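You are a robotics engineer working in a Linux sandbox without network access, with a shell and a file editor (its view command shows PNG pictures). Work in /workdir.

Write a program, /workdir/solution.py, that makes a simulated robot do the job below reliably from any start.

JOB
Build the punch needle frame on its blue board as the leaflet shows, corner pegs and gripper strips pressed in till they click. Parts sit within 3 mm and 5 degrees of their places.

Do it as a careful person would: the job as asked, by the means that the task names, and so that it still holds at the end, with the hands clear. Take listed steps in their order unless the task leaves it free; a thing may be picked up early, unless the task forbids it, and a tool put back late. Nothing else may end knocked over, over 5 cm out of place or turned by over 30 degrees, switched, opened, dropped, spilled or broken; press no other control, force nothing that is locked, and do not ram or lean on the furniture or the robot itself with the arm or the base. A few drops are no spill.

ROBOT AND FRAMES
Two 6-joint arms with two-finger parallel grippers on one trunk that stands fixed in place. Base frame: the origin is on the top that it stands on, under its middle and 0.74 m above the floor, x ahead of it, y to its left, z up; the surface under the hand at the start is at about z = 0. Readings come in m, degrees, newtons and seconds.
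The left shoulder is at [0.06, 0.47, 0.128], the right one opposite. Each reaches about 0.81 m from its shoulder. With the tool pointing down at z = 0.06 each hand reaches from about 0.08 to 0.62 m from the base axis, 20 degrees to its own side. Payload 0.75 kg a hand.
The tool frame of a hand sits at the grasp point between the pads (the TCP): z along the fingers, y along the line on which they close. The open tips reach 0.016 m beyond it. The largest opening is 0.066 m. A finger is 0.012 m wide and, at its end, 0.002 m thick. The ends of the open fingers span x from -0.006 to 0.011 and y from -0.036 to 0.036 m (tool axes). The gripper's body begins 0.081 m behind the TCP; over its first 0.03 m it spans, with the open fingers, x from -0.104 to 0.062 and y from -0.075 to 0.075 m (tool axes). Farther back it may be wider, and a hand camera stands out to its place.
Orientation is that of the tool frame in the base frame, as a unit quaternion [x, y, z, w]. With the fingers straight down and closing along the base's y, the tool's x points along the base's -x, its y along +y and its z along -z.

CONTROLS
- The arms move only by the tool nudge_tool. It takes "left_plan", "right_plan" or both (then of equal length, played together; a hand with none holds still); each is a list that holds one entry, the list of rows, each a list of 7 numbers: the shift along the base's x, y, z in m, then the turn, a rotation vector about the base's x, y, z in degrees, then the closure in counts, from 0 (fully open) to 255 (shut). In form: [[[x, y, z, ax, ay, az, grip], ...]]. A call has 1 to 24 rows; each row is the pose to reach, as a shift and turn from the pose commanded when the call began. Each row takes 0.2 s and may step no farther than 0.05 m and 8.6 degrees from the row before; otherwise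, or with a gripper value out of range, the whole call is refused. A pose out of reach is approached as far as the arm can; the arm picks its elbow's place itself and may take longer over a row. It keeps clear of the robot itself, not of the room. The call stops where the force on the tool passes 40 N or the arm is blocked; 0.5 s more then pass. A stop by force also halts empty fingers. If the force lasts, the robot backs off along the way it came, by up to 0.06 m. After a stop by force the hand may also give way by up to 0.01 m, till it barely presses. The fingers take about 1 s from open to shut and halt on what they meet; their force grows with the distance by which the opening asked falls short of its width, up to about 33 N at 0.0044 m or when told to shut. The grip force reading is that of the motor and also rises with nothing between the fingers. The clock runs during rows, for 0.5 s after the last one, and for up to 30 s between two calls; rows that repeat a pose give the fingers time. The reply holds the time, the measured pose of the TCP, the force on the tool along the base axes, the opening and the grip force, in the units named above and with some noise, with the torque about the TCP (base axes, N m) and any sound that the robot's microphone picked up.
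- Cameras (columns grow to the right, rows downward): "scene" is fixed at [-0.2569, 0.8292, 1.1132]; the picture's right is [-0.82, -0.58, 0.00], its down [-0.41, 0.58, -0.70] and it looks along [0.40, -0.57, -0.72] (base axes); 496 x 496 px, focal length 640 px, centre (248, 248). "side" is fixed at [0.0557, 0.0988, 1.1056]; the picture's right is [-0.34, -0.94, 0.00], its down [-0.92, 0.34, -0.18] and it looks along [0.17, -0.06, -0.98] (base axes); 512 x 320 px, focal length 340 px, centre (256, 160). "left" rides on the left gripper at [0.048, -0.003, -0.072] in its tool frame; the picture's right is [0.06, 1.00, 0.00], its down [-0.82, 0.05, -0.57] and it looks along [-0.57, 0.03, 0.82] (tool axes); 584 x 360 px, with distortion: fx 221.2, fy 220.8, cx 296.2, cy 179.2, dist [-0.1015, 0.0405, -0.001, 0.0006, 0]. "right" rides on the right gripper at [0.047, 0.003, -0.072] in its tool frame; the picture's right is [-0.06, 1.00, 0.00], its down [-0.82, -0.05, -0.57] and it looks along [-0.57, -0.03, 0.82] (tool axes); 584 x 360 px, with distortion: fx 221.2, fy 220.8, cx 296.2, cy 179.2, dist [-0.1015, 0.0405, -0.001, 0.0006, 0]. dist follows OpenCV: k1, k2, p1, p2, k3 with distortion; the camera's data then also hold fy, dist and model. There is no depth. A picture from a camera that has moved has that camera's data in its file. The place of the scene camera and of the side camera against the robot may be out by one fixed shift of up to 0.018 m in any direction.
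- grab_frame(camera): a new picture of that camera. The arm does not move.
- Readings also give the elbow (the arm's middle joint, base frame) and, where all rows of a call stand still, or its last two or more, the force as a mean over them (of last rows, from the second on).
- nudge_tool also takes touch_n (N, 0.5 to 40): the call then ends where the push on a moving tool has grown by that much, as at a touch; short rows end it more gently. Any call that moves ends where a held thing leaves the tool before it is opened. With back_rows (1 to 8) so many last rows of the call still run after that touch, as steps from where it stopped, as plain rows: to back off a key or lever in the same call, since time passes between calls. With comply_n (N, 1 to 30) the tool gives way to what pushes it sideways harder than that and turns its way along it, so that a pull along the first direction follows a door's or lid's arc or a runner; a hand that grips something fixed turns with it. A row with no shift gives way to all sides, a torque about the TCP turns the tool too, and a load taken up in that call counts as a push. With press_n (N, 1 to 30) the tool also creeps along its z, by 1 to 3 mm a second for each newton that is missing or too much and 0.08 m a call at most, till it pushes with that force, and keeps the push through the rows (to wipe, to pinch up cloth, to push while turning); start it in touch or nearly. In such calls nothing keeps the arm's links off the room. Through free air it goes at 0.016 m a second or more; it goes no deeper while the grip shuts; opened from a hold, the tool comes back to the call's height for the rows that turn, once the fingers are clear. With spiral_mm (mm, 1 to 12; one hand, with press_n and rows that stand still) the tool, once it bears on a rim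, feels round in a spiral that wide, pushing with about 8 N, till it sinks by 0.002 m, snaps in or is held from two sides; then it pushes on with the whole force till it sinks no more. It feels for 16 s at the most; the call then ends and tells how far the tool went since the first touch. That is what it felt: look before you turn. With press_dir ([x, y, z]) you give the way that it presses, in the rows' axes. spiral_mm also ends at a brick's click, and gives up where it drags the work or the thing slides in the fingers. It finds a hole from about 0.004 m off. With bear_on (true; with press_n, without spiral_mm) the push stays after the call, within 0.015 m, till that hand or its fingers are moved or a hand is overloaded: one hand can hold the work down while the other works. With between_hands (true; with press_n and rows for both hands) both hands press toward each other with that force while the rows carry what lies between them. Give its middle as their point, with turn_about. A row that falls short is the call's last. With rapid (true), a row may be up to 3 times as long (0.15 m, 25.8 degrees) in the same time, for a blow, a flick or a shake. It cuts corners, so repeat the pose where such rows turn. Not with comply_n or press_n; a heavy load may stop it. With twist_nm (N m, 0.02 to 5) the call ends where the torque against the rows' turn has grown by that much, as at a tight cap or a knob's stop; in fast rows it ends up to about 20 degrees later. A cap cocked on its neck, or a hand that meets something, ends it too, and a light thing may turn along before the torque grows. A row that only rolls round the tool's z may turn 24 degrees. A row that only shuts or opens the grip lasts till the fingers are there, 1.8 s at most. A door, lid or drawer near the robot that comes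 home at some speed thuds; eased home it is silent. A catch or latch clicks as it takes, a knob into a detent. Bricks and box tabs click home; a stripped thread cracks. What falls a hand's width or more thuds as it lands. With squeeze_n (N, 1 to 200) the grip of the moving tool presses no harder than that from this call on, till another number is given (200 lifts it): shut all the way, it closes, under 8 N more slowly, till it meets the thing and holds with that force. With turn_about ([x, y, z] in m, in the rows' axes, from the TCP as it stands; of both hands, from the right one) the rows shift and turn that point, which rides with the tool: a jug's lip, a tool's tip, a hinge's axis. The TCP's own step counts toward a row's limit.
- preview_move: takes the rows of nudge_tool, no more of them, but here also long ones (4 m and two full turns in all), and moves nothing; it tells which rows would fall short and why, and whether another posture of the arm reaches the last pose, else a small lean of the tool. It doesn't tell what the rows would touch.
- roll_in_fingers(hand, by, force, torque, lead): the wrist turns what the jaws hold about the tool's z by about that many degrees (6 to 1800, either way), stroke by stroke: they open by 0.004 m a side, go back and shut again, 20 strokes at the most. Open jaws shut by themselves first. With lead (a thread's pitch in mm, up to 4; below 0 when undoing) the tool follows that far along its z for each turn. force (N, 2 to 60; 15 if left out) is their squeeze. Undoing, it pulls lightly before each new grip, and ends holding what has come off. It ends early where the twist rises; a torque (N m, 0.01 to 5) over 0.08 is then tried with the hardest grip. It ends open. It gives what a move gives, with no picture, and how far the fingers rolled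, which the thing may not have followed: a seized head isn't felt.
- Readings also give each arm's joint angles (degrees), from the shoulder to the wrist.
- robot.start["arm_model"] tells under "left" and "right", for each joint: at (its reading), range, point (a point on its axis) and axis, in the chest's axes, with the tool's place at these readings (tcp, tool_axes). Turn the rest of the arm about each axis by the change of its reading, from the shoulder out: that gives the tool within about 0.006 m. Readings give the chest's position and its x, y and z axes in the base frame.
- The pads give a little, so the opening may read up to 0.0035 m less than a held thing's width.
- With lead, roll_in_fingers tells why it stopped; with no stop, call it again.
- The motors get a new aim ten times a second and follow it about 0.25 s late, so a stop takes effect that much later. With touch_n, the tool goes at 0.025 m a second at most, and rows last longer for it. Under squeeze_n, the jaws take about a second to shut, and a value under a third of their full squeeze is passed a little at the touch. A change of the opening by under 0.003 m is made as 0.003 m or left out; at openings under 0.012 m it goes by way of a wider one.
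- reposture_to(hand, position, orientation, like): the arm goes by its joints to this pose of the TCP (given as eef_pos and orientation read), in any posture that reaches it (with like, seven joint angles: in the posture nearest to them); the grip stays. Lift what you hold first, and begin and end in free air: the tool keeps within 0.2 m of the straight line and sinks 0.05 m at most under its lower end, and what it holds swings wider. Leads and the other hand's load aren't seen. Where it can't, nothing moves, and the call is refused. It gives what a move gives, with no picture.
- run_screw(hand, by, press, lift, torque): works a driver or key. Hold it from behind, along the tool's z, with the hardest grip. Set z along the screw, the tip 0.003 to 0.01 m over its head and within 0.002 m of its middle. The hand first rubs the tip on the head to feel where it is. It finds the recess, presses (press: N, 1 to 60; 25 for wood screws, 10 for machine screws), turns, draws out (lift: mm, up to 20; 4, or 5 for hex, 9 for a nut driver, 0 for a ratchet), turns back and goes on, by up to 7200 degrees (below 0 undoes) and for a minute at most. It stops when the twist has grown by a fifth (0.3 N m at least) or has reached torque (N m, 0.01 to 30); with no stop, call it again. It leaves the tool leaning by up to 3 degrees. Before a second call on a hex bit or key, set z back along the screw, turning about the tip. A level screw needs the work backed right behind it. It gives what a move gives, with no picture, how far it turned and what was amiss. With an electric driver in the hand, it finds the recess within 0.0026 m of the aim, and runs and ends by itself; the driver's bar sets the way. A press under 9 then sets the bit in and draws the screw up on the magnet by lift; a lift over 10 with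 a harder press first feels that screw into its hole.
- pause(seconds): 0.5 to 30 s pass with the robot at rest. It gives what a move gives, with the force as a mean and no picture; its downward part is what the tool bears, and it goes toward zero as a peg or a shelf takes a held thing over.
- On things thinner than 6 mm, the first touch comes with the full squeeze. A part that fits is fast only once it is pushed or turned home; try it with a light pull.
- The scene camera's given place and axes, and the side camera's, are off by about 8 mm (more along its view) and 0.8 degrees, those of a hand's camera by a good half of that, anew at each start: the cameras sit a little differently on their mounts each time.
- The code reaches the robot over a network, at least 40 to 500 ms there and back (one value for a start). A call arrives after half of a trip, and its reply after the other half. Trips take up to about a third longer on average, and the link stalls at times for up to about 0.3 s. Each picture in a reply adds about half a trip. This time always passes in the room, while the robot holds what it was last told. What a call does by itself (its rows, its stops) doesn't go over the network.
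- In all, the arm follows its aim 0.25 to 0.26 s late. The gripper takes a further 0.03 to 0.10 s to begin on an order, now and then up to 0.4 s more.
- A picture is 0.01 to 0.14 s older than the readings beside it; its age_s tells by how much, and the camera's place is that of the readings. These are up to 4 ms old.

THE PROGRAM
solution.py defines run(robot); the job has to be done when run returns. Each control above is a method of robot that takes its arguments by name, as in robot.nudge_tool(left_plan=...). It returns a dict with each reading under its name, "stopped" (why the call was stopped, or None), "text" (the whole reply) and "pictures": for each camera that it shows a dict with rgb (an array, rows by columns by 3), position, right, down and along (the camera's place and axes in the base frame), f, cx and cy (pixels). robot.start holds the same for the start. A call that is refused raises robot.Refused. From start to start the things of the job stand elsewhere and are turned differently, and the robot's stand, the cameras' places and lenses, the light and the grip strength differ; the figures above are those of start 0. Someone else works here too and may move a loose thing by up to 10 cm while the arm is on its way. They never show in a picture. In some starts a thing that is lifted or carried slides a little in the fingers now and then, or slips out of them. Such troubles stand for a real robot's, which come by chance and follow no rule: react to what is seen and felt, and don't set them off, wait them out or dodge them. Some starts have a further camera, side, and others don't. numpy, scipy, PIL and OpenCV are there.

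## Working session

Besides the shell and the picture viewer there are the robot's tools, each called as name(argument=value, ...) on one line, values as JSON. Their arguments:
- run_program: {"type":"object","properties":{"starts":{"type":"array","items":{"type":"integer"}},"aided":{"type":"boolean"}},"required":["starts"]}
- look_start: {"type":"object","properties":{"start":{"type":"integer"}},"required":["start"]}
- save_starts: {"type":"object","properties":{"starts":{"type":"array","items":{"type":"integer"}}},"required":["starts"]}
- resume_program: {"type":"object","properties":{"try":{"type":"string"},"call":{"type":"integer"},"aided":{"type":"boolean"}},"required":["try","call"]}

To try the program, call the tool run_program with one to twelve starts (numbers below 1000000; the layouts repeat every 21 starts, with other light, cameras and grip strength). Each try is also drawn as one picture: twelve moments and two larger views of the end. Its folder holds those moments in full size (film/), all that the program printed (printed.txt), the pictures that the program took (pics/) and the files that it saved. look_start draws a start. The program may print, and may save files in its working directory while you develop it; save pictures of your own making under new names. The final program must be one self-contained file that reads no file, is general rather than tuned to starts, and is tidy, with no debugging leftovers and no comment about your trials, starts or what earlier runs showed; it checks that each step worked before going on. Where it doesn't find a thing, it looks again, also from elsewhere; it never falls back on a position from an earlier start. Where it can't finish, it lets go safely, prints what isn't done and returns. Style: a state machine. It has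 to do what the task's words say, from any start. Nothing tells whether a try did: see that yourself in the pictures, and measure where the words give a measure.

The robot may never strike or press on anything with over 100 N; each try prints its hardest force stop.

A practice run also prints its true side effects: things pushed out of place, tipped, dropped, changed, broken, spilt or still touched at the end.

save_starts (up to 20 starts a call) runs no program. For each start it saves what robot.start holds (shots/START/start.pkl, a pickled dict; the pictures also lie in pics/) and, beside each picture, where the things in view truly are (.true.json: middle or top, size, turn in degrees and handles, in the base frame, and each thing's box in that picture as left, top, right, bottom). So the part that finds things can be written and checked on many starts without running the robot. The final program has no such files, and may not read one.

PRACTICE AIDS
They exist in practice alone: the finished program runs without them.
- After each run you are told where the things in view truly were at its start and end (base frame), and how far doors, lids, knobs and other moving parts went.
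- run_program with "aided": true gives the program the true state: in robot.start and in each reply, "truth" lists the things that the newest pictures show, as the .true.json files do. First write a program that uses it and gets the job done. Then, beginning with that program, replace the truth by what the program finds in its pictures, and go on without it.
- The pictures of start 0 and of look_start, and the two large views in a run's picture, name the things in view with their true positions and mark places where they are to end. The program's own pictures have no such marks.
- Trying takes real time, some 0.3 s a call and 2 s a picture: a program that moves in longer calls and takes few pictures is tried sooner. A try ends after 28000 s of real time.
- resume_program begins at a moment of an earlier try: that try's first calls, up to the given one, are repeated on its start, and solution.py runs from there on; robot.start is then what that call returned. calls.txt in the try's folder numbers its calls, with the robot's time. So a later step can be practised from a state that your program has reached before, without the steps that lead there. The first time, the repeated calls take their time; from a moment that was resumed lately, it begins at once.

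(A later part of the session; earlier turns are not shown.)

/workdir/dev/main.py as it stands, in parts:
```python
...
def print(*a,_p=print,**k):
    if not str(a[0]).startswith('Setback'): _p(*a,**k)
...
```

run_program(starts=[1011,1012,1013,1014,1015,1016,1017,1018,1019,1020], aided=false)

```text
start 1011: the program ran to its end; ended at 1505 s after 1057 calls; force stops 0; side effects: none; picture: runs/050_start1011/film.png
truly, at the start (base frame, m): long frame bar middle [0.217, 0.239, 0.02], turned -91.0 degrees; short frame bar middle [0.307, 0.285, 0.02], turned -90.0 degrees; short frame bar middle [0.38, 0.312, 0.02], turned -78.0 degrees; long gripper strip middle [0.171, -0.265, 0.015], turned -10.0 degrees; long gripper strip middle [0.275, -0.24, 0.015], turned -90.0 degrees; short gripper strip middle [0.325, -0.3, 0.015], turned 96.0 degrees; short gripper strip middle [0.372, -0.24, 0.015], turned -89.0 degrees; corner peg middle [0.248, -0.345, 0.017], turned 143.0 degrees; corner peg middle [0.181, -0.343, 0.017], turned 93.0 degrees; corner peg middle [0.37, -0.34, 0.017], turned 142.0 degrees; corner peg middle [0.413, -0.333, 0.017], turned 71.0 degrees; long frame bar middle [0.361, 0.038, 0.02], turned -115.0 degrees; frame kit board middle [0.317, 0.005, 0.016], turned -90.0 degrees; frame leaflet middle [0.603, -0.047, 0.133], turned -95.0 degrees; cream napkin middle [0.327, -0.542, 0.022], its own corners [[0.408, -0.472, 0.001], [0.369, -0.593, 0.001], [0.342, -0.657, 0.001], [0.297, -0.487, 0.045]], 24% lying open
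truly, at the end (base frame, m): long frame bar middle [0.216, 0.18, 0.02], turned -91.0 degrees; short frame bar middle [0.298, 0.279, 0.02], turned -1.0 degrees; short frame bar middle [0.295, 0.079, 0.02], turned -1.0 degrees; long gripper strip middle [0.216, 0.18, 0.035], turned -91.0 degrees; long gripper strip middle [0.376, 0.178, 0.035], turned 89.0 degrees; short gripper strip middle [0.298, 0.279, 0.035], turned 0.0 degrees; short gripper strip middle [0.295, 0.079, 0.035], turned 179.0 degrees; corner peg middle [0.378, 0.278, 0.029], turned 60.0 degrees; corner peg middle [0.375, 0.078, 0.029], turned -57.0 degrees; corner peg middle [0.218, 0.28, 0.029], turned 92.0 degrees; corner peg middle [0.215, 0.08, 0.03], turned -120.0 degrees; long frame bar middle [0.376, 0.178, 0.02], turned -91.0 degrees; cream napkin middle [0.327, -0.542, 0.022], its own corners [[0.408, -0.472, 0.001], [0.369, -0.593, 0.001], [0.342, -0.657, 0.001], [0.297, -0.487, 0.045]], 24% lying open; yellow t-shirt middle [0.286, 0.58, 0.032], its own corners (two of the hem, then the upper outer ends) [[0.29, 0.501, 0.001], [0.282, 0.573, 0.001], [0.384, 0.629, 0.001], [0.209, 0.525, 0.001]], the middle of its top edge [0.308, 0.664, 0.005], 20% lying open; frame kit board middle [0.317, 0.005, 0.016], turned -90.0 degrees
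Setback: the long strip slipped out of the right hand.
The frame is built.

start 1012: the program ran to its end; ended at 1450 s after 1017 calls; force stops 0; side effects: none; picture: runs/050_start1012/film.png
truly, at the start (base frame, m): long frame bar middle [0.232, 0.445, 0.02], turned -90.0 degrees; short frame bar middle [0.307, 0.435, 0.02], turned -90.0 degrees; short frame bar middle [0.437, 0.507, 0.02], turned 96.0 degrees; long gripper strip middle [0.015, -0.168, 0.007], turned -64.0 degrees; long gripper strip middle [0.275, -0.09, 0.015], turned -90.0 degrees; short gripper strip middle [0.279, 0.057, 0.015], turned 24.0 degrees; short gripper strip middle [0.43, -0.136, 0.015], turned 47.0 degrees; corner peg middle [0.144, -0.058, 0.009], turned 164.0 degrees; corner peg middle [0.224, -0.198, 0.017], turned 23.0 degrees; corner peg middle [0.41, -0.29, 0.009], turned -94.0 degrees; corner peg middle [0.333, -0.179, 0.017], turned 100.0 degrees; long frame bar middle [0.319, 0.205, 0.02], turned 149.0 degrees; frame kit board middle [0.317, 0.155, 0.016], turned -90.0 degrees; frame leaflet middle [0.593, 0.143, 0.133], turned -89.0 degrees; cream napkin middle [0.327, -0.392, 0.022], its own corners [[0.408, -0.322, 0.001], [0.369, -0.443, 0.001], [0.342, -0.507, 0.001], [0.296, -0.337, 0.046]], 24% lying open
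truly, at the end (base frame, m): long frame bar middle [0.215, 0.177, 0.02], turned -90.0 degrees; short frame bar middle [0.295, 0.076, 0.02], turned 0.0 degrees; short frame bar middle [0.295, 0.277, 0.02], turned 180.0 degrees; long gripper strip middle [0.215, 0.177, 0.035], turned -90.0 degrees; long gripper strip middle [0.375, 0.176, 0.035], turned 90.0 degrees; short gripper strip middle [0.295, 0.277, 0.035], turned 0.0 degrees; short gripper strip middle [0.295, 0.076, 0.035], turned 0.0 degrees; corner peg middle [0.374, 0.076, 0.029], turned 123.0 degrees; corner peg middle [0.215, 0.277, 0.029], turned 129.0 degrees; corner peg middle [0.214, 0.077, 0.029], turned 146.0 degrees; corner peg middle [0.375, 0.276, 0.029], turned 33.0 degrees; long frame bar middle [0.375, 0.176, 0.02], turned 90.0 degrees; cream napkin middle [0.327, -0.392, 0.022], its own corners [[0.408, -0.322, 0.001], [0.369, -0.443, 0.001], [0.342, -0.507, 0.001], [0.297, -0.337, 0.046]], 24% lying open; yellow t-shirt middle [0.286, 0.73, 0.032], its own corners (two of the hem, then the upper outer ends) [[0.29, 0.651, 0.001], [0.282, 0.723, 0.001], [0.384, 0.779, 0.001], [0.209, 0.675, 0.001]], the middle of its top edge [0.308, 0.814, 0.005], 20% lying open; frame kit board middle [0.317, 0.155, 0.016], turned -90.0 degrees; frame leaflet middle [0.593, 0.143, 0.133], turned -89.0 degrees
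Setback: the short bar is not where it was.
Setback: the long strip slipped out of the left hand.
The frame is built.

start 1013: the program ran to its end; ended at 1810 s after 1013 calls; force stops 0; side effects: none; picture: runs/050_start1013/film.png
truly, at the start (base frame, m): long frame bar middle [0.125, 0.29, 0.018], turned -1.0 degrees; short frame bar middle [0.307, 0.335, 0.02], turned -90.0 degrees; short frame bar middle [0.382, 0.335, 0.02], turned -90.0 degrees; long gripper strip middle [0.165, -0.277, 0.014], turned -175.0 degrees; long gripper strip middle [0.275, -0.19, 0.015], turned -90.0 degrees; short gripper strip middle [0.281, -0.032, 0.015], turned -163.0 degrees; short gripper strip middle [0.434, -0.283, 0.015], turned 159.0 degrees; corner peg middle [0.154, -0.328, 0.009], turned -67.0 degrees; corner peg middle [0.213, -0.207, 0.017], turned 149.0 degrees; corner peg middle [0.332, -0.282, 0.017], turned -165.0 degrees; corner peg middle [0.38, -0.235, 0.017], turned -118.0 degrees; long frame bar middle [0.308, 0.125, 0.02], turned -165.0 degrees; frame kit board middle [0.317, 0.055, 0.016], turned -90.0 degrees; cream napkin middle [0.327, -0.492, 0.022], its own corners [[0.408, -0.422, 0.001], [0.369, -0.543, 0.001], [0.342, -0.607, 0.001], [0.297, -0.437, 0.045]], 24% lying open; frame leaflet middle [0.605, 0.019, 0.133], turned -84.0 degrees
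truly, at the end (base frame, m): long frame bar middle [0.217, 0.176, 0.02], turned 90.0 degrees; short frame bar middle [0.298, 0.276, 0.02], turned 0.0 degrees; short frame bar middle [0.297, 0.076, 0.02], turned 0.0 degrees; long gripper strip middle [0.217, 0.176, 0.035], turned 90.0 degrees; long gripper strip middle [0.377, 0.175, 0.035], turned -90.0 degrees; short gripper strip middle [0.298, 0.276, 0.035], turned 180.0 degrees; short gripper strip middle [0.297, 0.076, 0.035], turned 180.0 degrees; corner peg middle [0.216, 0.076, 0.029], turned -154.0 degrees; corner peg middle [0.218, 0.276, 0.029], turned 88.0 degrees; corner peg middle [0.377, 0.075, 0.029], turned -58.0 degrees; corner peg middle [0.378, 0.275, 0.029], turned 30.0 degrees; long frame bar middle [0.377, 0.175, 0.02], turned -90.0 degrees; cream napkin middle [0.327, -0.492, 0.022], its own corners [[0.408, -0.422, 0.001], [0.369, -0.543, 0.001], [0.342, -0.607, 0.001], [0.297, -0.437, 0.045]], 24% lying open; yellow t-shirt middle [0.286, 0.63, 0.032], its own corners (two of the hem, then the upper outer ends) [[0.29, 0.551, 0.001], [0.282, 0.623, 0.001], [0.384, 0.679, 0.001], [0.209, 0.575, 0.001]], the middle of its top edge [0.308, 0.714, 0.005], 20% lying open; frame kit board middle [0.317, 0.055, 0.016], turned -90.0 degrees
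The frame is built.

start 1014: the program ran to its end; ended at 1725 s after 1097 calls; force stops 0; side effects: none; picture: runs/050_start1014/film.png
truly, at the start (base frame, m): long frame bar middle [0.232, 0.395, 0.02], turned -90.0 degrees; short frame bar middle [0.307, 0.385, 0.02], turned -90.0 degrees; short frame bar middle [0.413, 0.461, 0.02], turned -54.0 degrees; long gripper strip middle [0.187, -0.167, 0.015], turned 71.0 degrees; long gripper strip middle [0.275, -0.14, 0.015], turned -90.0 degrees; short gripper strip middle [0.333, -0.14, 0.015], turned -90.0 degrees; short gripper strip middle [0.473, -0.276, 0.007], turned -88.0 degrees; corner peg middle [0.124, -0.202, 0.009], turned 117.0 degrees; corner peg middle [0.144, -0.326, 0.009], turned -105.0 degrees; corner peg middle [0.423, -0.175, 0.017], turned 179.0 degrees; corner peg middle [0.313, -0.224, 0.017], turned 102.0 degrees; long frame bar middle [0.311, 0.103, 0.02], turned 148.0 degrees; frame kit board middle [0.317, 0.105, 0.016], turned -90.0 degrees; frame leaflet middle [0.613, 0.112, 0.133], turned -95.0 degrees; cream napkin middle [0.327, -0.442, 0.022], its own corners [[0.408, -0.372, 0.001], [0.369, -0.493, 0.001], [0.342, -0.557, 0.001], [0.297, -0.387, 0.045]], 24% lying open
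truly, at the end (base frame, m): long frame bar middle [0.217, 0.131, 0.02], turned -90.0 degrees; short frame bar middle [0.297, 0.231, 0.02], turned 0.0 degrees; short frame bar middle [0.297, 0.031, 0.02], turned 0.0 degrees; long gripper strip middle [0.217, 0.131, 0.035], turned 90.0 degrees; long gripper strip middle [0.377, 0.131, 0.035], turned -90.0 degrees; short gripper strip middle [0.297, 0.031, 0.035], turned -180.0 degrees; short gripper strip middle [0.297, 0.231, 0.035], turned 0.0 degrees; corner peg middle [0.377, 0.231, 0.029], turned 51.0 degrees; corner peg middle [0.217, 0.231, 0.029], turned -180.0 degrees; corner peg middle [0.377, 0.031, 0.029], turned -57.0 degrees; corner peg middle [0.218, 0.031, 0.03], turned -146.0 degrees; long frame bar middle [0.377, 0.131, 0.02], turned 90.0 degrees; cream napkin middle [0.327, -0.442, 0.022], its own corners [[0.408, -0.372, 0.001], [0.369, -0.493, 0.001], [0.342, -0.557, 0.001], [0.297, -0.387, 0.045]], 24% lying open; yellow t-shirt middle [0.286, 0.68, 0.032], its own corners (two of the hem, then the upper outer ends) [[0.29, 0.601, 0.001], [0.282, 0.673, 0.001], [0.384, 0.729, 0.001], [0.209, 0.625, 0.001]], the middle of its top edge [0.308, 0.764, 0.005], 20% lying open; frame kit board middle [0.317, 0.105, 0.016], turned -90.0 degrees
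Setback: the long bar slipped out of the left hand.
Setback: the long strip is not where it was.
The frame is built.

start 1015: the program ran to its end; ended at 1498 s after 1015 calls; force stops 0; side effects: none; picture: runs/050_start1015/film.png
truly, at the start (base frame, m): long frame bar middle [0.214, 0.342, 0.02], turned 89.0 degrees; short frame bar middle [0.307, 0.385, 0.02], turned -90.0 degrees; short frame bar middle [0.407, 0.427, 0.02], turned 111.0 degrees; long gripper strip middle [0.236, -0.13, 0.015], turned -60.0 degrees; long gripper strip middle [0.051, -0.272, 0.007], turned -113.0 degrees; short gripper strip middle [0.321, -0.128, 0.015], turned -103.0 degrees; short gripper strip middle [0.403, -0.117, 0.015], turned 113.0 degrees; corner peg middle [0.192, -0.246, 0.017], turned -117.0 degrees; corner peg middle [0.235, -0.313, 0.017], turned -33.0 degrees; corner peg middle [0.392, -0.246, 0.017], turned 61.0 degrees; corner peg middle [0.435, -0.329, 0.011], turned -135.0 degrees; long frame bar middle [0.312, 0.098, 0.02], turned 32.0 degrees; frame kit board middle [0.317, 0.105, 0.016], turned -90.0 degrees; frame leaflet middle [0.596, 0.08, 0.133], turned -90.0 degrees; cream napkin middle [0.327, -0.442, 0.022], its own corners [[0.408, -0.372, 0.001], [0.369, -0.493, 0.001], [0.342, -0.557, 0.001], [0.297, -0.387, 0.045]], 24% lying open
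truly, at the end (base frame, m): long frame bar middle [0.217, 0.137, 0.02], turned -90.0 degrees; short frame bar middle [0.297, 0.236, 0.02], turned 0.0 degrees; short frame bar middle [0.297, 0.037, 0.02], turned 180.0 degrees; long gripper strip middle [0.377, 0.136, 0.035], turned -90.0 degrees; long gripper strip middle [0.217, 0.137, 0.035], turned 90.0 degrees; short gripper strip middle [0.297, 0.236, 0.035], turned 180.0 degrees; short gripper strip middle [0.297, 0.037, 0.035], turned 0.0 degrees; corner peg middle [0.217, 0.237, 0.029], turned 168.0 degrees; corner peg middle [0.378, 0.236, 0.029], turned 67.0 degrees; corner peg middle [0.217, 0.037, 0.029], turned -119.0 degrees; corner peg middle [0.377, 0.036, 0.029], turned -11.0 degrees; long frame bar middle [0.377, 0.136, 0.02], turned 90.0 degrees; cream napkin middle [0.327, -0.442, 0.022], its own corners [[0.408, -0.372, 0.001], [0.369, -0.493, 0.001], [0.342, -0.557, 0.001], [0.297, -0.387, 0.045]], 24% lying open; yellow t-shirt middle [0.286, 0.68, 0.032], its own corners (two of the hem, then the upper outer ends) [[0.29, 0.601, 0.001], [0.282, 0.673, 0.001], [0.384, 0.729, 0.001], [0.209, 0.625, 0.001]], the middle of its top edge [0.308, 0.764, 0.005], 20% lying open; frame kit board middle [0.318, 0.105, 0.016], turned -90.0 degrees
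The frame is built.

start 1016: the program ran to its end; ended at 1762 s after 1091 calls; force stops 0; side effects: none; picture: runs/050_start1016/film.png
truly, at the start (base frame, m): long frame bar middle [0.216, 0.348, 0.02], turned -86.0 degrees; short frame bar middle [0.307, 0.385, 0.02], turned -90.0 degrees; short frame bar middle [0.465, 0.411, 0.02], turned -16.0 degrees; long gripper strip middle [0.16, -0.242, 0.014], turned -145.0 degrees; long gripper strip middle [0.281, -0.19, 0.015], turned 64.0 degrees; short gripper strip middle [0.239, 0.026, 0.015], turned -149.0 degrees; short gripper strip middle [0.4, -0.167, 0.015], turned 137.0 degrees; corner peg middle [0.123, -0.155, 0.009], turned -124.0 degrees; corner peg middle [0.132, -0.319, 0.009], turned -26.0 degrees; corner peg middle [0.429, -0.265, 0.017], turned 92.0 degrees; corner peg middle [0.452, -0.35, 0.009], turned -87.0 degrees; long frame bar middle [0.435, 0.075, 0.02], turned -87.0 degrees; frame kit board middle [0.317, 0.105, 0.016], turned -90.0 degrees; frame leaflet middle [0.602, 0.057, 0.133], turned -94.0 degrees; cream napkin middle [0.327, -0.442, 0.022], its own corners [[0.408, -0.372, 0.001], [0.369, -0.493, 0.001], [0.342, -0.557, 0.001], [0.297, -0.387, 0.045]], 24% lying open
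truly, at the end (base frame, m): long frame bar middle [0.218, 0.139, 0.02], turned 90.0 degrees; short frame bar middle [0.298, 0.239, 0.02], turned 0.0 degrees; short frame bar middle [0.297, 0.038, 0.02], turned 0.0 degrees; long gripper strip middle [0.377, 0.138, 0.035], turned 90.0 degrees; long gripper strip middle [0.218, 0.139, 0.035], turned 90.0 degrees; short gripper strip middle [0.298, 0.239, 0.035], turned 180.0 degrees; short gripper strip middle [0.297, 0.038, 0.035], turned 0.0 degrees; corner peg middle [0.378, 0.238, 0.029], turned 30.0 degrees; corner peg middle [0.218, 0.239, 0.03], turned 180.0 degrees; corner peg middle [0.217, 0.039, 0.029], turned -121.0 degrees; corner peg middle [0.377, 0.038, 0.029], turned 179.0 degrees; long frame bar middle [0.377, 0.138, 0.02], turned -90.0 degrees; cream napkin middle [0.327, -0.442, 0.022], its own corners [[0.408, -0.372, 0.001], [0.369, -0.493, 0.001], [0.342, -0.557, 0.001], [0.297, -0.387, 0.045]], 24% lying open; yellow t-shirt middle [0.286, 0.68, 0.032], its own corners (two of the hem, then the upper outer ends) [[0.29, 0.601, 0.001], [0.282, 0.673, 0.001], [0.384, 0.729, 0.001], [0.209, 0.625, 0.001]], the middle of its top edge [0.308, 0.764, 0.005], 20% lying open; frame kit board middle [0.317, 0.105, 0.016], turned -90.0 degrees
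Setback: the peg is not where it was.
Setback: the peg is not where it was.
The frame is built.

start 1017: the program ran to its end; ended at 1580 s after 1002 calls; force stops 0; side effects: none; picture: runs/050_start1017/film.png
truly, at the start (base frame, m): long frame bar middle [0.195, 0.379, 0.02], turned -100.0 degrees; short frame bar middle [0.307, 0.385, 0.02], turned -90.0 degrees; short frame bar middle [0.382, 0.385, 0.02], turned -90.0 degrees; long gripper strip middle [0.177, -0.134, 0.015], turned -141.0 degrees; long gripper strip middle [0.275, -0.14, 0.015], turned -90.0 degrees; short gripper strip middle [0.096, 0.024, 0.007], turned 117.0 degrees; short gripper strip middle [0.416, -0.123, 0.015], turned -51.0 degrees; corner peg middle [0.215, -0.225, 0.017], turned 97.0 degrees; corner peg middle [0.146, -0.29, 0.009], turned -49.0 degrees; corner peg middle [0.317, -0.225, 0.017], turned -120.0 degrees; corner peg middle [0.435, -0.257, 0.017], turned -135.0 degrees; long frame bar middle [0.401, 0.094, 0.02], turned 100.0 degrees; frame kit board middle [0.317, 0.105, 0.016], turned -90.0 degrees; frame leaflet middle [0.611, 0.11, 0.133], turned -97.0 degrees; cream napkin middle [0.327, -0.442, 0.022], its own corners [[0.408, -0.372, 0.001], [0.369, -0.493, 0.001], [0.342, -0.557, 0.001], [0.297, -0.387, 0.045]], 24% lying open
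truly, at the end (base frame, m): long frame bar middle [0.379, 0.132, 0.02], turned -90.0 degrees; short frame bar middle [0.299, 0.031, 0.02], turned 1.0 degrees; short frame bar middle [0.299, 0.231, 0.02], turned 1.0 degrees; long gripper strip middle [0.219, 0.13, 0.035], turned -90.0 degrees; long gripper strip middle [0.379, 0.132, 0.035], turned -90.0 degrees; short gripper strip middle [0.299, 0.231, 0.035], turned -179.0 degrees; short gripper strip middle [0.299, 0.031, 0.035], turned -179.0 degrees; corner peg middle [0.219, 0.03, 0.029], turned -122.0 degrees; corner peg middle [0.379, 0.231, 0.029], turned 59.0 degrees; corner peg middle [0.379, 0.032, 0.029], turned -42.0 degrees; corner peg middle [0.219, 0.23, 0.029], turned 152.0 degrees; long frame bar middle [0.219, 0.13, 0.02], turned -90.0 degrees; cream napkin middle [0.327, -0.442, 0.022], its own corners [[0.408, -0.372, 0.001], [0.369, -0.493, 0.001], [0.342, -0.557, 0.001], [0.297, -0.387, 0.045]], 24% lying open; yellow t-shirt middle [0.286, 0.68, 0.032], its own corners (two of the hem, then the upper outer ends) [[0.29, 0.601, 0.001], [0.282, 0.673, 0.001], [0.384, 0.729, 0.001], [0.209, 0.625, 0.001]], the middle of its top edge [0.308, 0.764, 0.005], 20% lying open; frame kit board middle [0.317, 0.105, 0.016], turned -90.0 degrees
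Setback: the left arm didn't get there: out of reach.
The frame is built.

start 1018: the program ran to its end; ended at 2108 s after 1086 calls; force stops 0; side effects: none; picture: runs/050_start1018/film.png
truly, at the start (base frame, m): long frame bar middle [0.232, 0.295, 0.02], turned -90.0 degrees; short frame bar middle [0.307, 0.285, 0.02], turned -90.0 degrees; short frame bar middle [0.446, 0.308, 0.02], turned -177.0 degrees; long gripper strip middle [0.168, -0.217, 0.015], turned 1.0 degrees; long gripper strip middle [0.275, -0.24, 0.015], turned -90.0 degrees; short gripper strip middle [0.254, -0.077, 0.015], turned 7.0 degrees; short gripper strip middle [0.421, -0.279, 0.015], turned -173.0 degrees; corner peg middle [0.237, -0.252, 0.017], turned -97.0 degrees; corner peg middle [0.138, -0.266, 0.009], turned 28.0 degrees; corner peg middle [0.452, -0.331, 0.017], turned -172.0 degrees; corner peg middle [0.355, -0.338, 0.017], turned -161.0 degrees; long frame bar middle [0.433, 0.099, 0.02], turned 90.0 degrees; frame kit board middle [0.317, 0.005, 0.016], turned -90.0 degrees; frame leaflet middle [0.591, -0.024, 0.133], turned -92.0 degrees; cream napkin middle [0.327, -0.542, 0.022], its own corners [[0.408, -0.472, 0.001], [0.369, -0.593, 0.001], [0.342, -0.657, 0.001], [0.297, -0.487, 0.045]], 24% lying open
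truly, at the end (base frame, m): long frame bar middle [0.218, 0.148, 0.02], turned -90.0 degrees; short frame bar middle [0.297, 0.249, 0.02], turned 1.0 degrees; short frame bar middle [0.298, 0.049, 0.02], turned 1.0 degrees; long gripper strip middle [0.218, 0.148, 0.035], turned -89.0 degrees; long gripper strip middle [0.377, 0.15, 0.035], turned 90.0 degrees; short gripper strip middle [0.298, 0.049, 0.035], turned 1.0 degrees; short gripper strip middle [0.297, 0.249, 0.035], turned 1.0 degrees; corner peg middle [0.377, 0.25, 0.029], turned 57.0 degrees; corner peg middle [0.218, 0.048, 0.029], turned -119.0 degrees; corner peg middle [0.217, 0.248, 0.029], turned 93.0 degrees; corner peg middle [0.378, 0.05, 0.029], turned -33.0 degrees; long frame bar middle [0.377, 0.15, 0.02], turned 90.0 degrees; cream napkin middle [0.327, -0.542, 0.022], its own corners [[0.408, -0.472, 0.001], [0.369, -0.593, 0.001], [0.342, -0.657, 0.001], [0.297, -0.487, 0.045]], 24% lying open; yellow t-shirt middle [0.286, 0.58, 0.032], its own corners (two of the hem, then the upper outer ends) [[0.29, 0.501, 0.001], [0.282, 0.573, 0.001], [0.384, 0.629, 0.001], [0.209, 0.525, 0.001]], the middle of its top edge [0.308, 0.664, 0.005], 20% lying open; frame kit board middle [0.317, 0.005, 0.016], turned -90.0 degrees
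Setback: the short bar is not where it was.
The frame is built.

start 1019: the program ran to its end; ended at 1518 s after 1071 calls; force stops 0; side effects: none; picture: runs/050_start1019/film.png
truly, at the start (base frame, m): long frame bar middle [0.232, 0.395, 0.02], turned -90.0 degrees; short frame bar middle [0.307, 0.385, 0.02], turned -90.0 degrees; short frame bar middle [0.411, 0.418, 0.02], turned -77.0 degrees; long gripper strip middle [0.091, -0.276, 0.007], turned -88.0 degrees; long gripper strip middle [0.254, -0.145, 0.015], turned -91.0 degrees; short gripper strip middle [0.142, -0.094, 0.011], turned 57.0 degrees; short gripper strip middle [0.455, -0.204, 0.015], turned -160.0 degrees; corner peg middle [0.194, -0.347, 0.009], turned -14.0 degrees; corner peg middle [0.281, -0.325, 0.017], turned 52.0 degrees; corner peg middle [0.476, -0.172, 0.009], turned -17.0 degrees; corner peg middle [0.301, -0.242, 0.017], turned 13.0 degrees; long frame bar middle [0.376, 0.044, 0.02], turned -84.0 degrees; frame kit board middle [0.317, 0.105, 0.016], turned -90.0 degrees; frame leaflet middle [0.605, 0.113, 0.133], turned -89.0 degrees; cream napkin middle [0.327, -0.442, 0.022], its own corners [[0.408, -0.372, 0.001], [0.369, -0.493, 0.001], [0.342, -0.557, 0.001], [0.297, -0.387, 0.045]], 24% lying open
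truly, at the end (base frame, m): long frame bar middle [0.214, 0.144, 0.02], turned -91.0 degrees; short frame bar middle [0.295, 0.242, 0.02], turned -1.0 degrees; short frame bar middle [0.293, 0.042, 0.02], turned -1.0 degrees; long gripper strip middle [0.374, 0.141, 0.035], turned -91.0 degrees; long gripper strip middle [0.214, 0.144, 0.035], turned -91.0 degrees; short gripper strip middle [0.295, 0.242, 0.035], turned -1.0 degrees; short gripper strip middle [0.293, 0.042, 0.035], turned 179.0 degrees; corner peg middle [0.215, 0.244, 0.029], turned 121.0 degrees; corner peg middle [0.376, 0.241, 0.029], turned 61.0 degrees; corner peg middle [0.373, 0.041, 0.029], turned 103.0 degrees; corner peg middle [0.213, 0.044, 0.029], turned -129.0 degrees; long frame bar middle [0.374, 0.141, 0.02], turned -91.0 degrees; cream napkin middle [0.327, -0.442, 0.022], its own corners [[0.408, -0.372, 0.001], [0.369, -0.493, 0.001], [0.342, -0.557, 0.001], [0.297, -0.387, 0.045]], 24% lying open; yellow t-shirt middle [0.286, 0.68, 0.032], its own corners (two of the hem, then the upper outer ends) [[0.29, 0.601, 0.001], [0.282, 0.673, 0.001], [0.384, 0.729, 0.001], [0.209, 0.625, 0.001]], the middle of its top edge [0.308, 0.764, 0.005], 20% lying open; frame kit board middle [0.317, 0.105, 0.016], turned -90.0 degrees; frame leaflet middle [0.605, 0.113, 0.133], turned -89.0 degrees
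The frame is built.

start 1020: the program ran to its end; ended at 1482 s after 1032 calls; force stops 0; side effects: none; picture: runs/050_start1020/film.png
truly, at the start (base frame, m): long frame bar middle [0.117, 0.325, 0.018], turned -170.0 degrees; short frame bar middle [0.308, 0.333, 0.02], turned -102.0 degrees; short frame bar middle [0.382, 0.385, 0.02], turned -90.0 degrees; long gripper strip middle [0.217, -0.14, 0.015], turned -90.0 degrees; long gripper strip middle [0.103, -0.209, 0.007], turned -109.0 degrees; short gripper strip middle [0.293, -0.115, 0.015], turned 164.0 degrees; short gripper strip middle [0.454, -0.149, 0.015], turned 177.0 degrees; corner peg middle [0.2, -0.352, 0.009], turned -64.0 degrees; corner peg middle [0.258, -0.195, 0.017], turned -20.0 degrees; corner peg middle [0.439, -0.205, 0.017], turned -124.0 degrees; corner peg middle [0.354, -0.328, 0.012], turned -99.0 degrees; long frame bar middle [0.347, 0.061, 0.02], turned 99.0 degrees; frame kit board middle [0.317, 0.105, 0.016], turned -90.0 degrees; frame leaflet middle [0.584, 0.116, 0.133], turned -93.0 degrees; cream napkin middle [0.327, -0.442, 0.022], its own corners [[0.408, -0.372, 0.001], [0.369, -0.493, 0.001], [0.342, -0.557, 0.001], [0.297, -0.387, 0.045]], 24% lying open
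truly, at the end (base frame, m): long frame bar middle [0.377, 0.137, 0.02], turned -89.0 degrees; short frame bar middle [0.295, 0.235, 0.02], turned 1.0 degrees; short frame bar middle [0.298, 0.036, 0.02], turned 1.0 degrees; long gripper strip middle [0.217, 0.135, 0.035], turned -89.0 degrees; long gripper strip middle [0.377, 0.137, 0.035], turned 91.0 degrees; short gripper strip middle [0.298, 0.036, 0.035], turned 1.0 degrees; short gripper strip middle [0.295, 0.235, 0.035], turned 1.0 degrees; corner peg middle [0.378, 0.037, 0.029], turned -70.0 degrees; corner peg middle [0.218, 0.035, 0.029], turned -149.0 degrees; corner peg middle [0.375, 0.237, 0.029], turned 32.0 degrees; corner peg middle [0.216, 0.235, 0.029], turned 150.0 degrees; long frame bar middle [0.217, 0.135, 0.02], turned 91.0 degrees; cream napkin middle [0.327, -0.442, 0.022], its own corners [[0.408, -0.372, 0.001], [0.369, -0.493, 0.001], [0.342, -0.557, 0.001], [0.297, -0.387, 0.045]], 24% lying open; yellow t-shirt middle [0.286, 0.68, 0.032], its own corners (two of the hem, then the upper outer ends) [[0.29, 0.601, 0.001], [0.282, 0.673, 0.001], [0.384, 0.729, 0.001], [0.209, 0.625, 0.001]], the middle of its top edge [0.308, 0.764, 0.005], 20% lying open; frame kit board middle [0.317, 0.105, 0.016], turned -90.0 degrees; frame leaflet middle [0.584, 0.116, 0.133], turned -93.0 degrees
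Setback: the long bar is not where it was.
Setback: the peg is not where it was.
The frame is built.
```

```bash
cd /workdir/dev && cat > /tmp/geo.py <<'EOF'
import numpy as np
D={ # long, long, short, short, four pegs (mm), copied from the true end places
1000:"223 175 383 175 303 275 302 75 382 75 383 275 223 275 223 75",
1001:"377 137 217 136 297 236 297 36 217 236 217 36 377 37 377 237",
1002:"217 135 377 138 296 236 299 36 219 35 379 38 376 238 216 235",
1003:"217 169 377 170 297 270 297 69 217 269 218 69 377 270 377 70",
1004:"217 191 377 191 296 291 298 91 376 291 377 91 216 291 217 91",
1005:"216 138 376 139 296 238 297 38 376 239 216 238 217 38 377 39",
1006:"214 172 374 173 293 272 295 72 213 272 215 72 375 73 373 273",
1007:"213 173 373 174 293 274 293 73 373 274 213 73 213 273 373 74",
1008:"218 151 378 149 300 250 297 50 220 251 376 49 217 51 379 249",
1009:"217 140 377 140 297 40 298 240 217 40 217 240 377 240 377 40",
1010:"216 138 376 139 295 238 297 38 215 238 375 239 217 38 377 39",
1011:"216 180 376 178 298 279 295 79 378 278 375 78 218 280 215 80",
1012:"215 177 375 176 295 76 295 277 374 76 215 277 214 77 375 276",
1013:"217 176 377 175 298 276 297 76 216 76 218 276 377 75 378 275",
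1014:"217 131 377 131 297 231 297 31 377 231 217 231 377 31 218 31",
1015:"217 137 377 136 297 236 297 37 217 237 378 236 217 37 377 36",
1016:"218 139 377 138 298 239 297 38 378 238 218 239 217 39 377 38",
1017:"379 132 219 130 299 31 299 231 219 30 379 231 379 32 219 230",
1018:"218 148 377 150 297 249 298 49 377 250 218 48 217 248 378 50",
1019:"214 144 374 141 295 242 293 42 215 244 376 241 373 41 213 44",
1020:"377 137 217 135 295 235 298 36 378 37 218 35 375 237 216 235"}
for k,s in D.items():
    A=np.array(s.split(),float).reshape(-1,2);c=A.mean(0);N=np.sign(np.round((A-c)/100))*(80,100)
    a=(A-c)@(1,1j);n=N@(1,1j);r=np.exp(1j*np.angle((a*n.conj()).sum()))
    worst=0
    for side in(-80,80):
        m=N[:,0]==side;am,nm=a[m].mean(),n[m].mean();q=np.exp(1j*np.angle(((a[m]-am)*(n[m]-nm).conj()).sum()))
        worst=max(worst,abs(a-am-q*(n-nm)).max())
    print(k,'best fit %.1f mm, from either long bar %.1f mm'%(abs(a-r*n).max(),worst))
EOF
python3 /tmp/geo.py; cat > /tmp/mont.py <<'EOF'
import glob,cv2,numpy as np,os
ds=sorted(glob.glob('/workdir/runs/049_*'))+sorted(glob.glob('/workdir/runs/050_*'))
ims=[]
for d in ds:
    fs=sorted(glob.glob(d+'/pics/*.png'),key=lambda f:int(os.path.basename(f).split('_')[0]))
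    im=cv2.imread(fs[-1]);cv2.putText(im,d[-4:],(5,25),0,.8,(0,255,255),2);ims.append(im)
for j,part in enumerate((ims[:12],ims[12:])):
    cv2.imwrite(f'/workdir/dev/v/m{j}.png',np.vstack([np.hstack(part[i:i+3]) for i in range(0,len(part),3)]))
EOF
python3 /tmp/mont.py; md5sum ../solution.py ../runs/049_start1000/solution.py ../runs/050_start1020/solution.py
```

```text
1000 best fit 0.6 mm, from either long bar 1.2 mm
1001 best fit 0.5 mm, from either long bar 1.0 mm
1002 best fit 0.5 mm, from either long bar 0.8 mm
1003 best fit 0.7 mm, from either long bar 1.4 mm
1004 best fit 0.8 mm, from either long bar 0.9 mm
1005 best fit 0.4 mm, from either long bar 0.6 mm
1006 best fit 0.4 mm, from either long bar 0.8 mm
1007 best fit 0.6 mm, from either long bar 1.0 mm
1008 best fit 0.7 mm, from either long bar 0.9 mm
1009 best fit 0.8 mm, from either long bar 1.0 mm
1010 best fit 0.4 mm, from either long bar 0.8 mm
1011 best fit 0.4 mm, from either long bar 0.5 mm
1012 best fit 0.9 mm, from either long bar 1.0 mm
1013 best fit 0.6 mm, from either long bar 1.3 mm
1014 best fit 0.8 mm, from either long bar 1.2 mm
1015 best fit 0.7 mm, from either long bar 1.4 mm
1016 best fit 0.5 mm, from either long bar 0.7 mm
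1017 best fit 0.9 mm, from either long bar 2.0 mm
1018 best fit 0.6 mm, from either long bar 1.4 mm
1019 best fit 0.8 mm, from either long bar 1.7 mm
1020 best fit 1.0 mm, from either long bar 1.3 mm
6178cf656ebe9793119c5a6e24c146d2  ../solution.py
6178cf656ebe9793119c5a6e24c146d2  ../runs/049_start1000/solution.py
6178cf656ebe9793119c5a6e24c146d2  ../runs/050_start1020/solution.py
```

View /workdir/dev/v/m0.png

```text
The path /workdir/dev/v/m0.png does not exist. Please provide a valid path.
```

View /workdir/dev/v/m1.png

```text
The path /workdir/dev/v/m1.png does not exist. Please provide a valid path.
```

```bash
cd /workdir && ls -d v dev/v 2>&1; sed -i 's#/workdir/dev/v/#/tmp/#' /tmp/mont.py && python3 /tmp/mont.py && ls -la /tmp/m0.png /tmp/m1.png
```

```text
ls: cannot access 'dev/v': No such file or directory
v
-rw-r--r-- 1 agent agent 3796815 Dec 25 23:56 /tmp/m0.png
-rw-r--r-- 1 agent agent 2831719 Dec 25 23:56 /tmp/m1.png
```

View /tmp/m0.png

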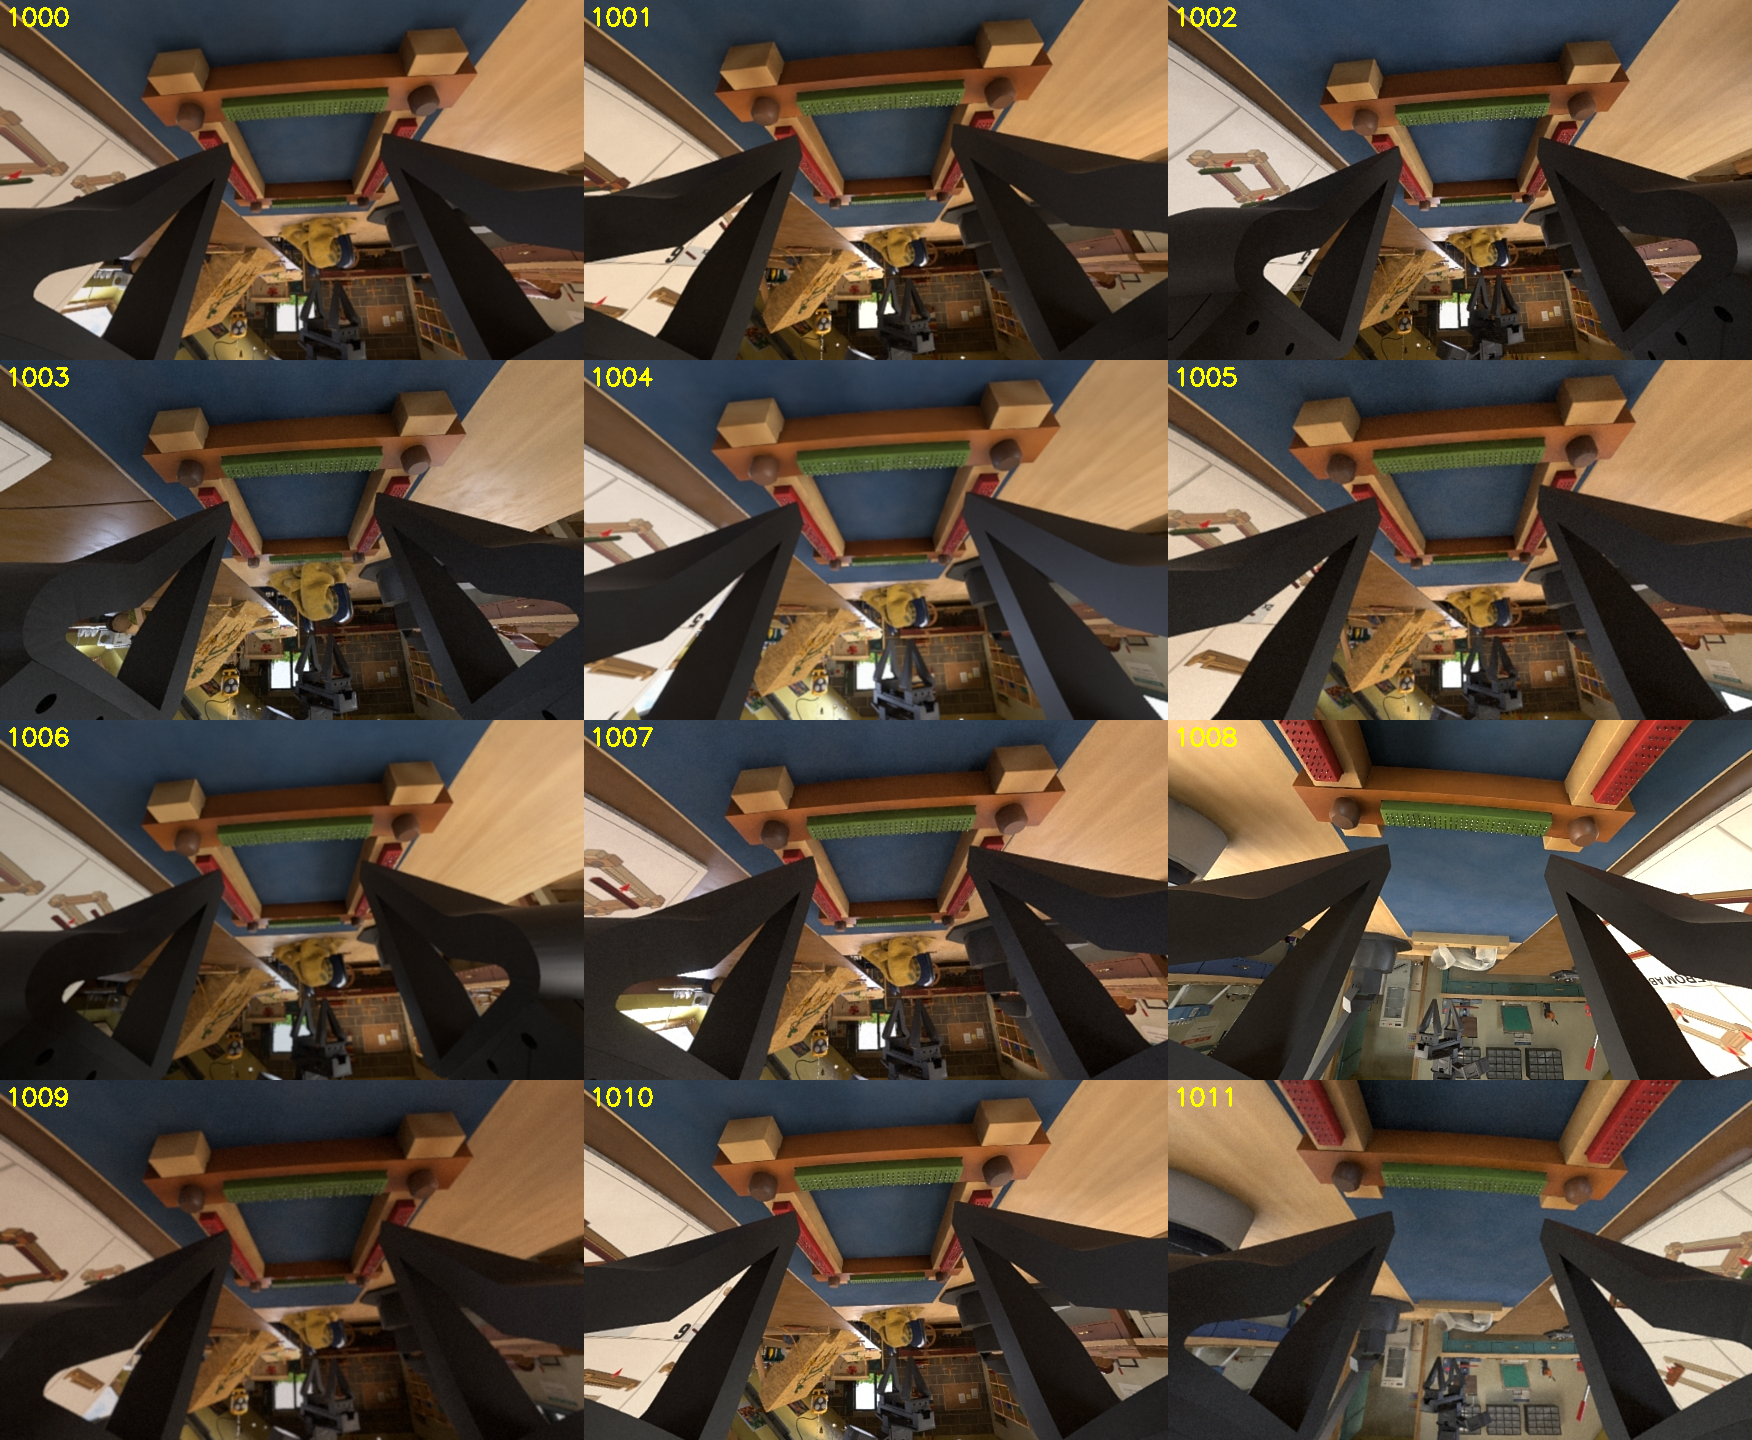

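View /tmp/m1.png

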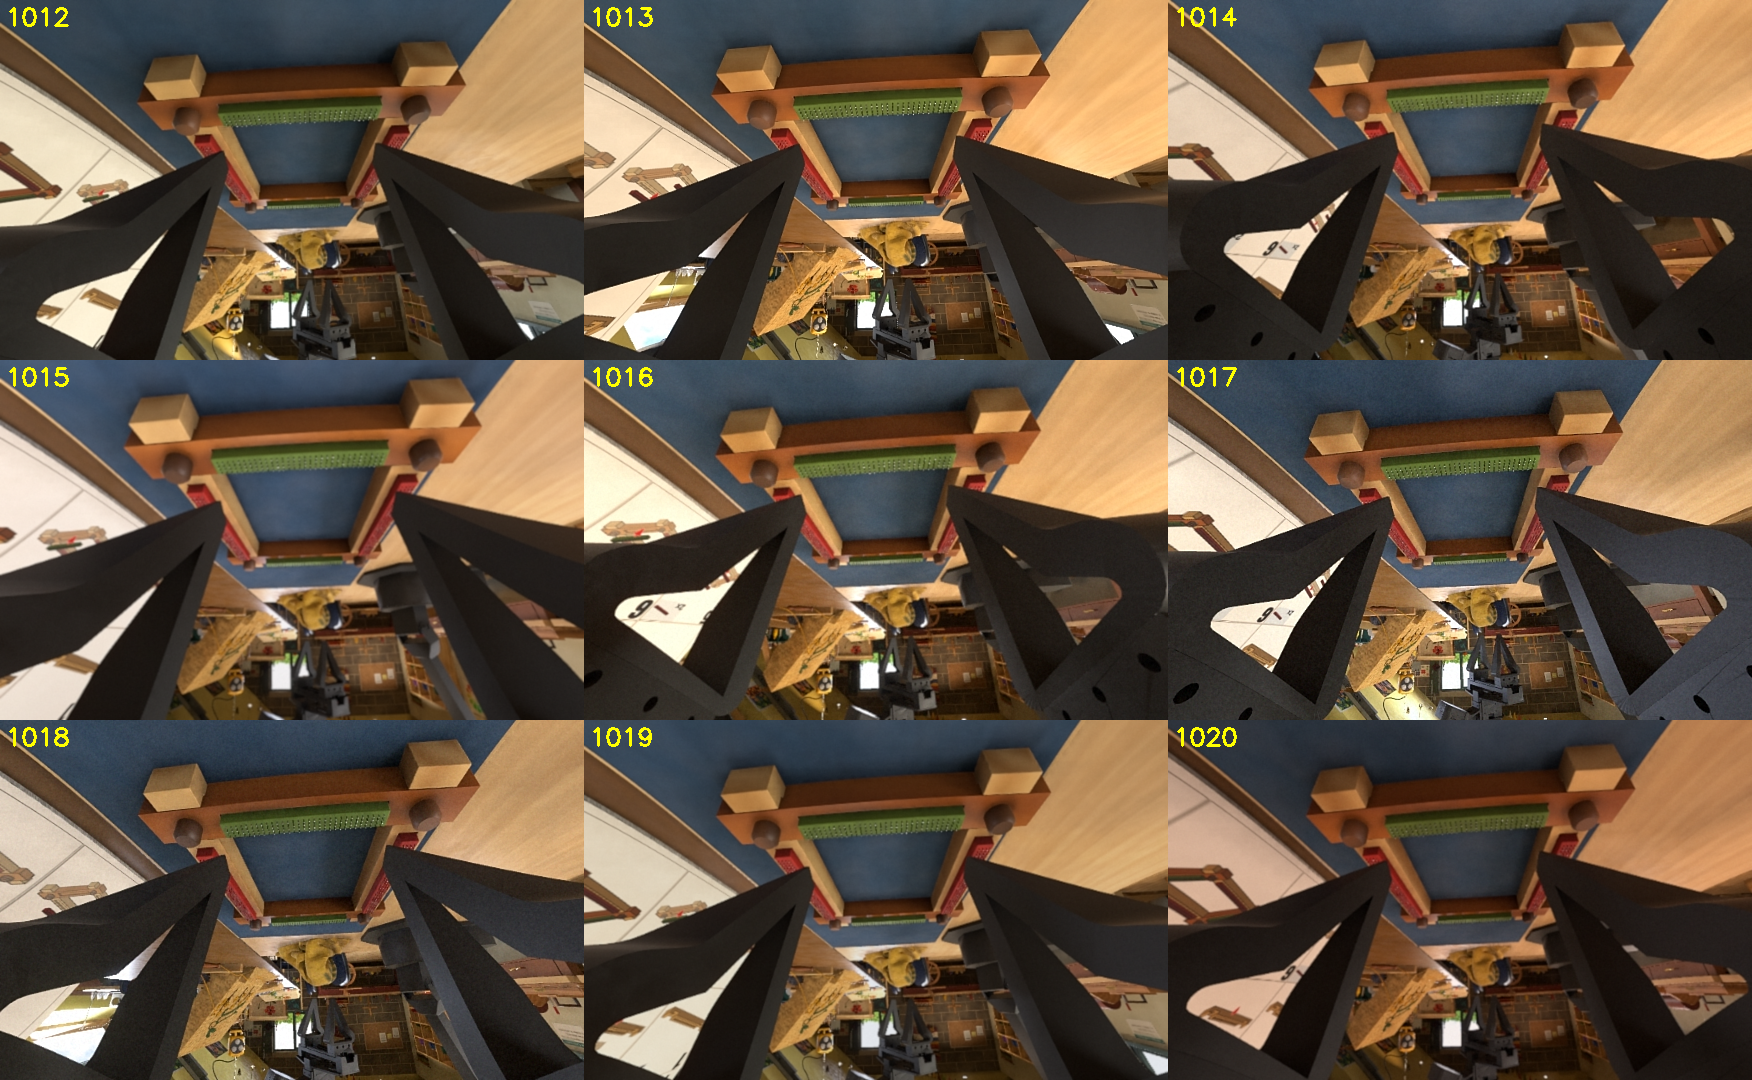

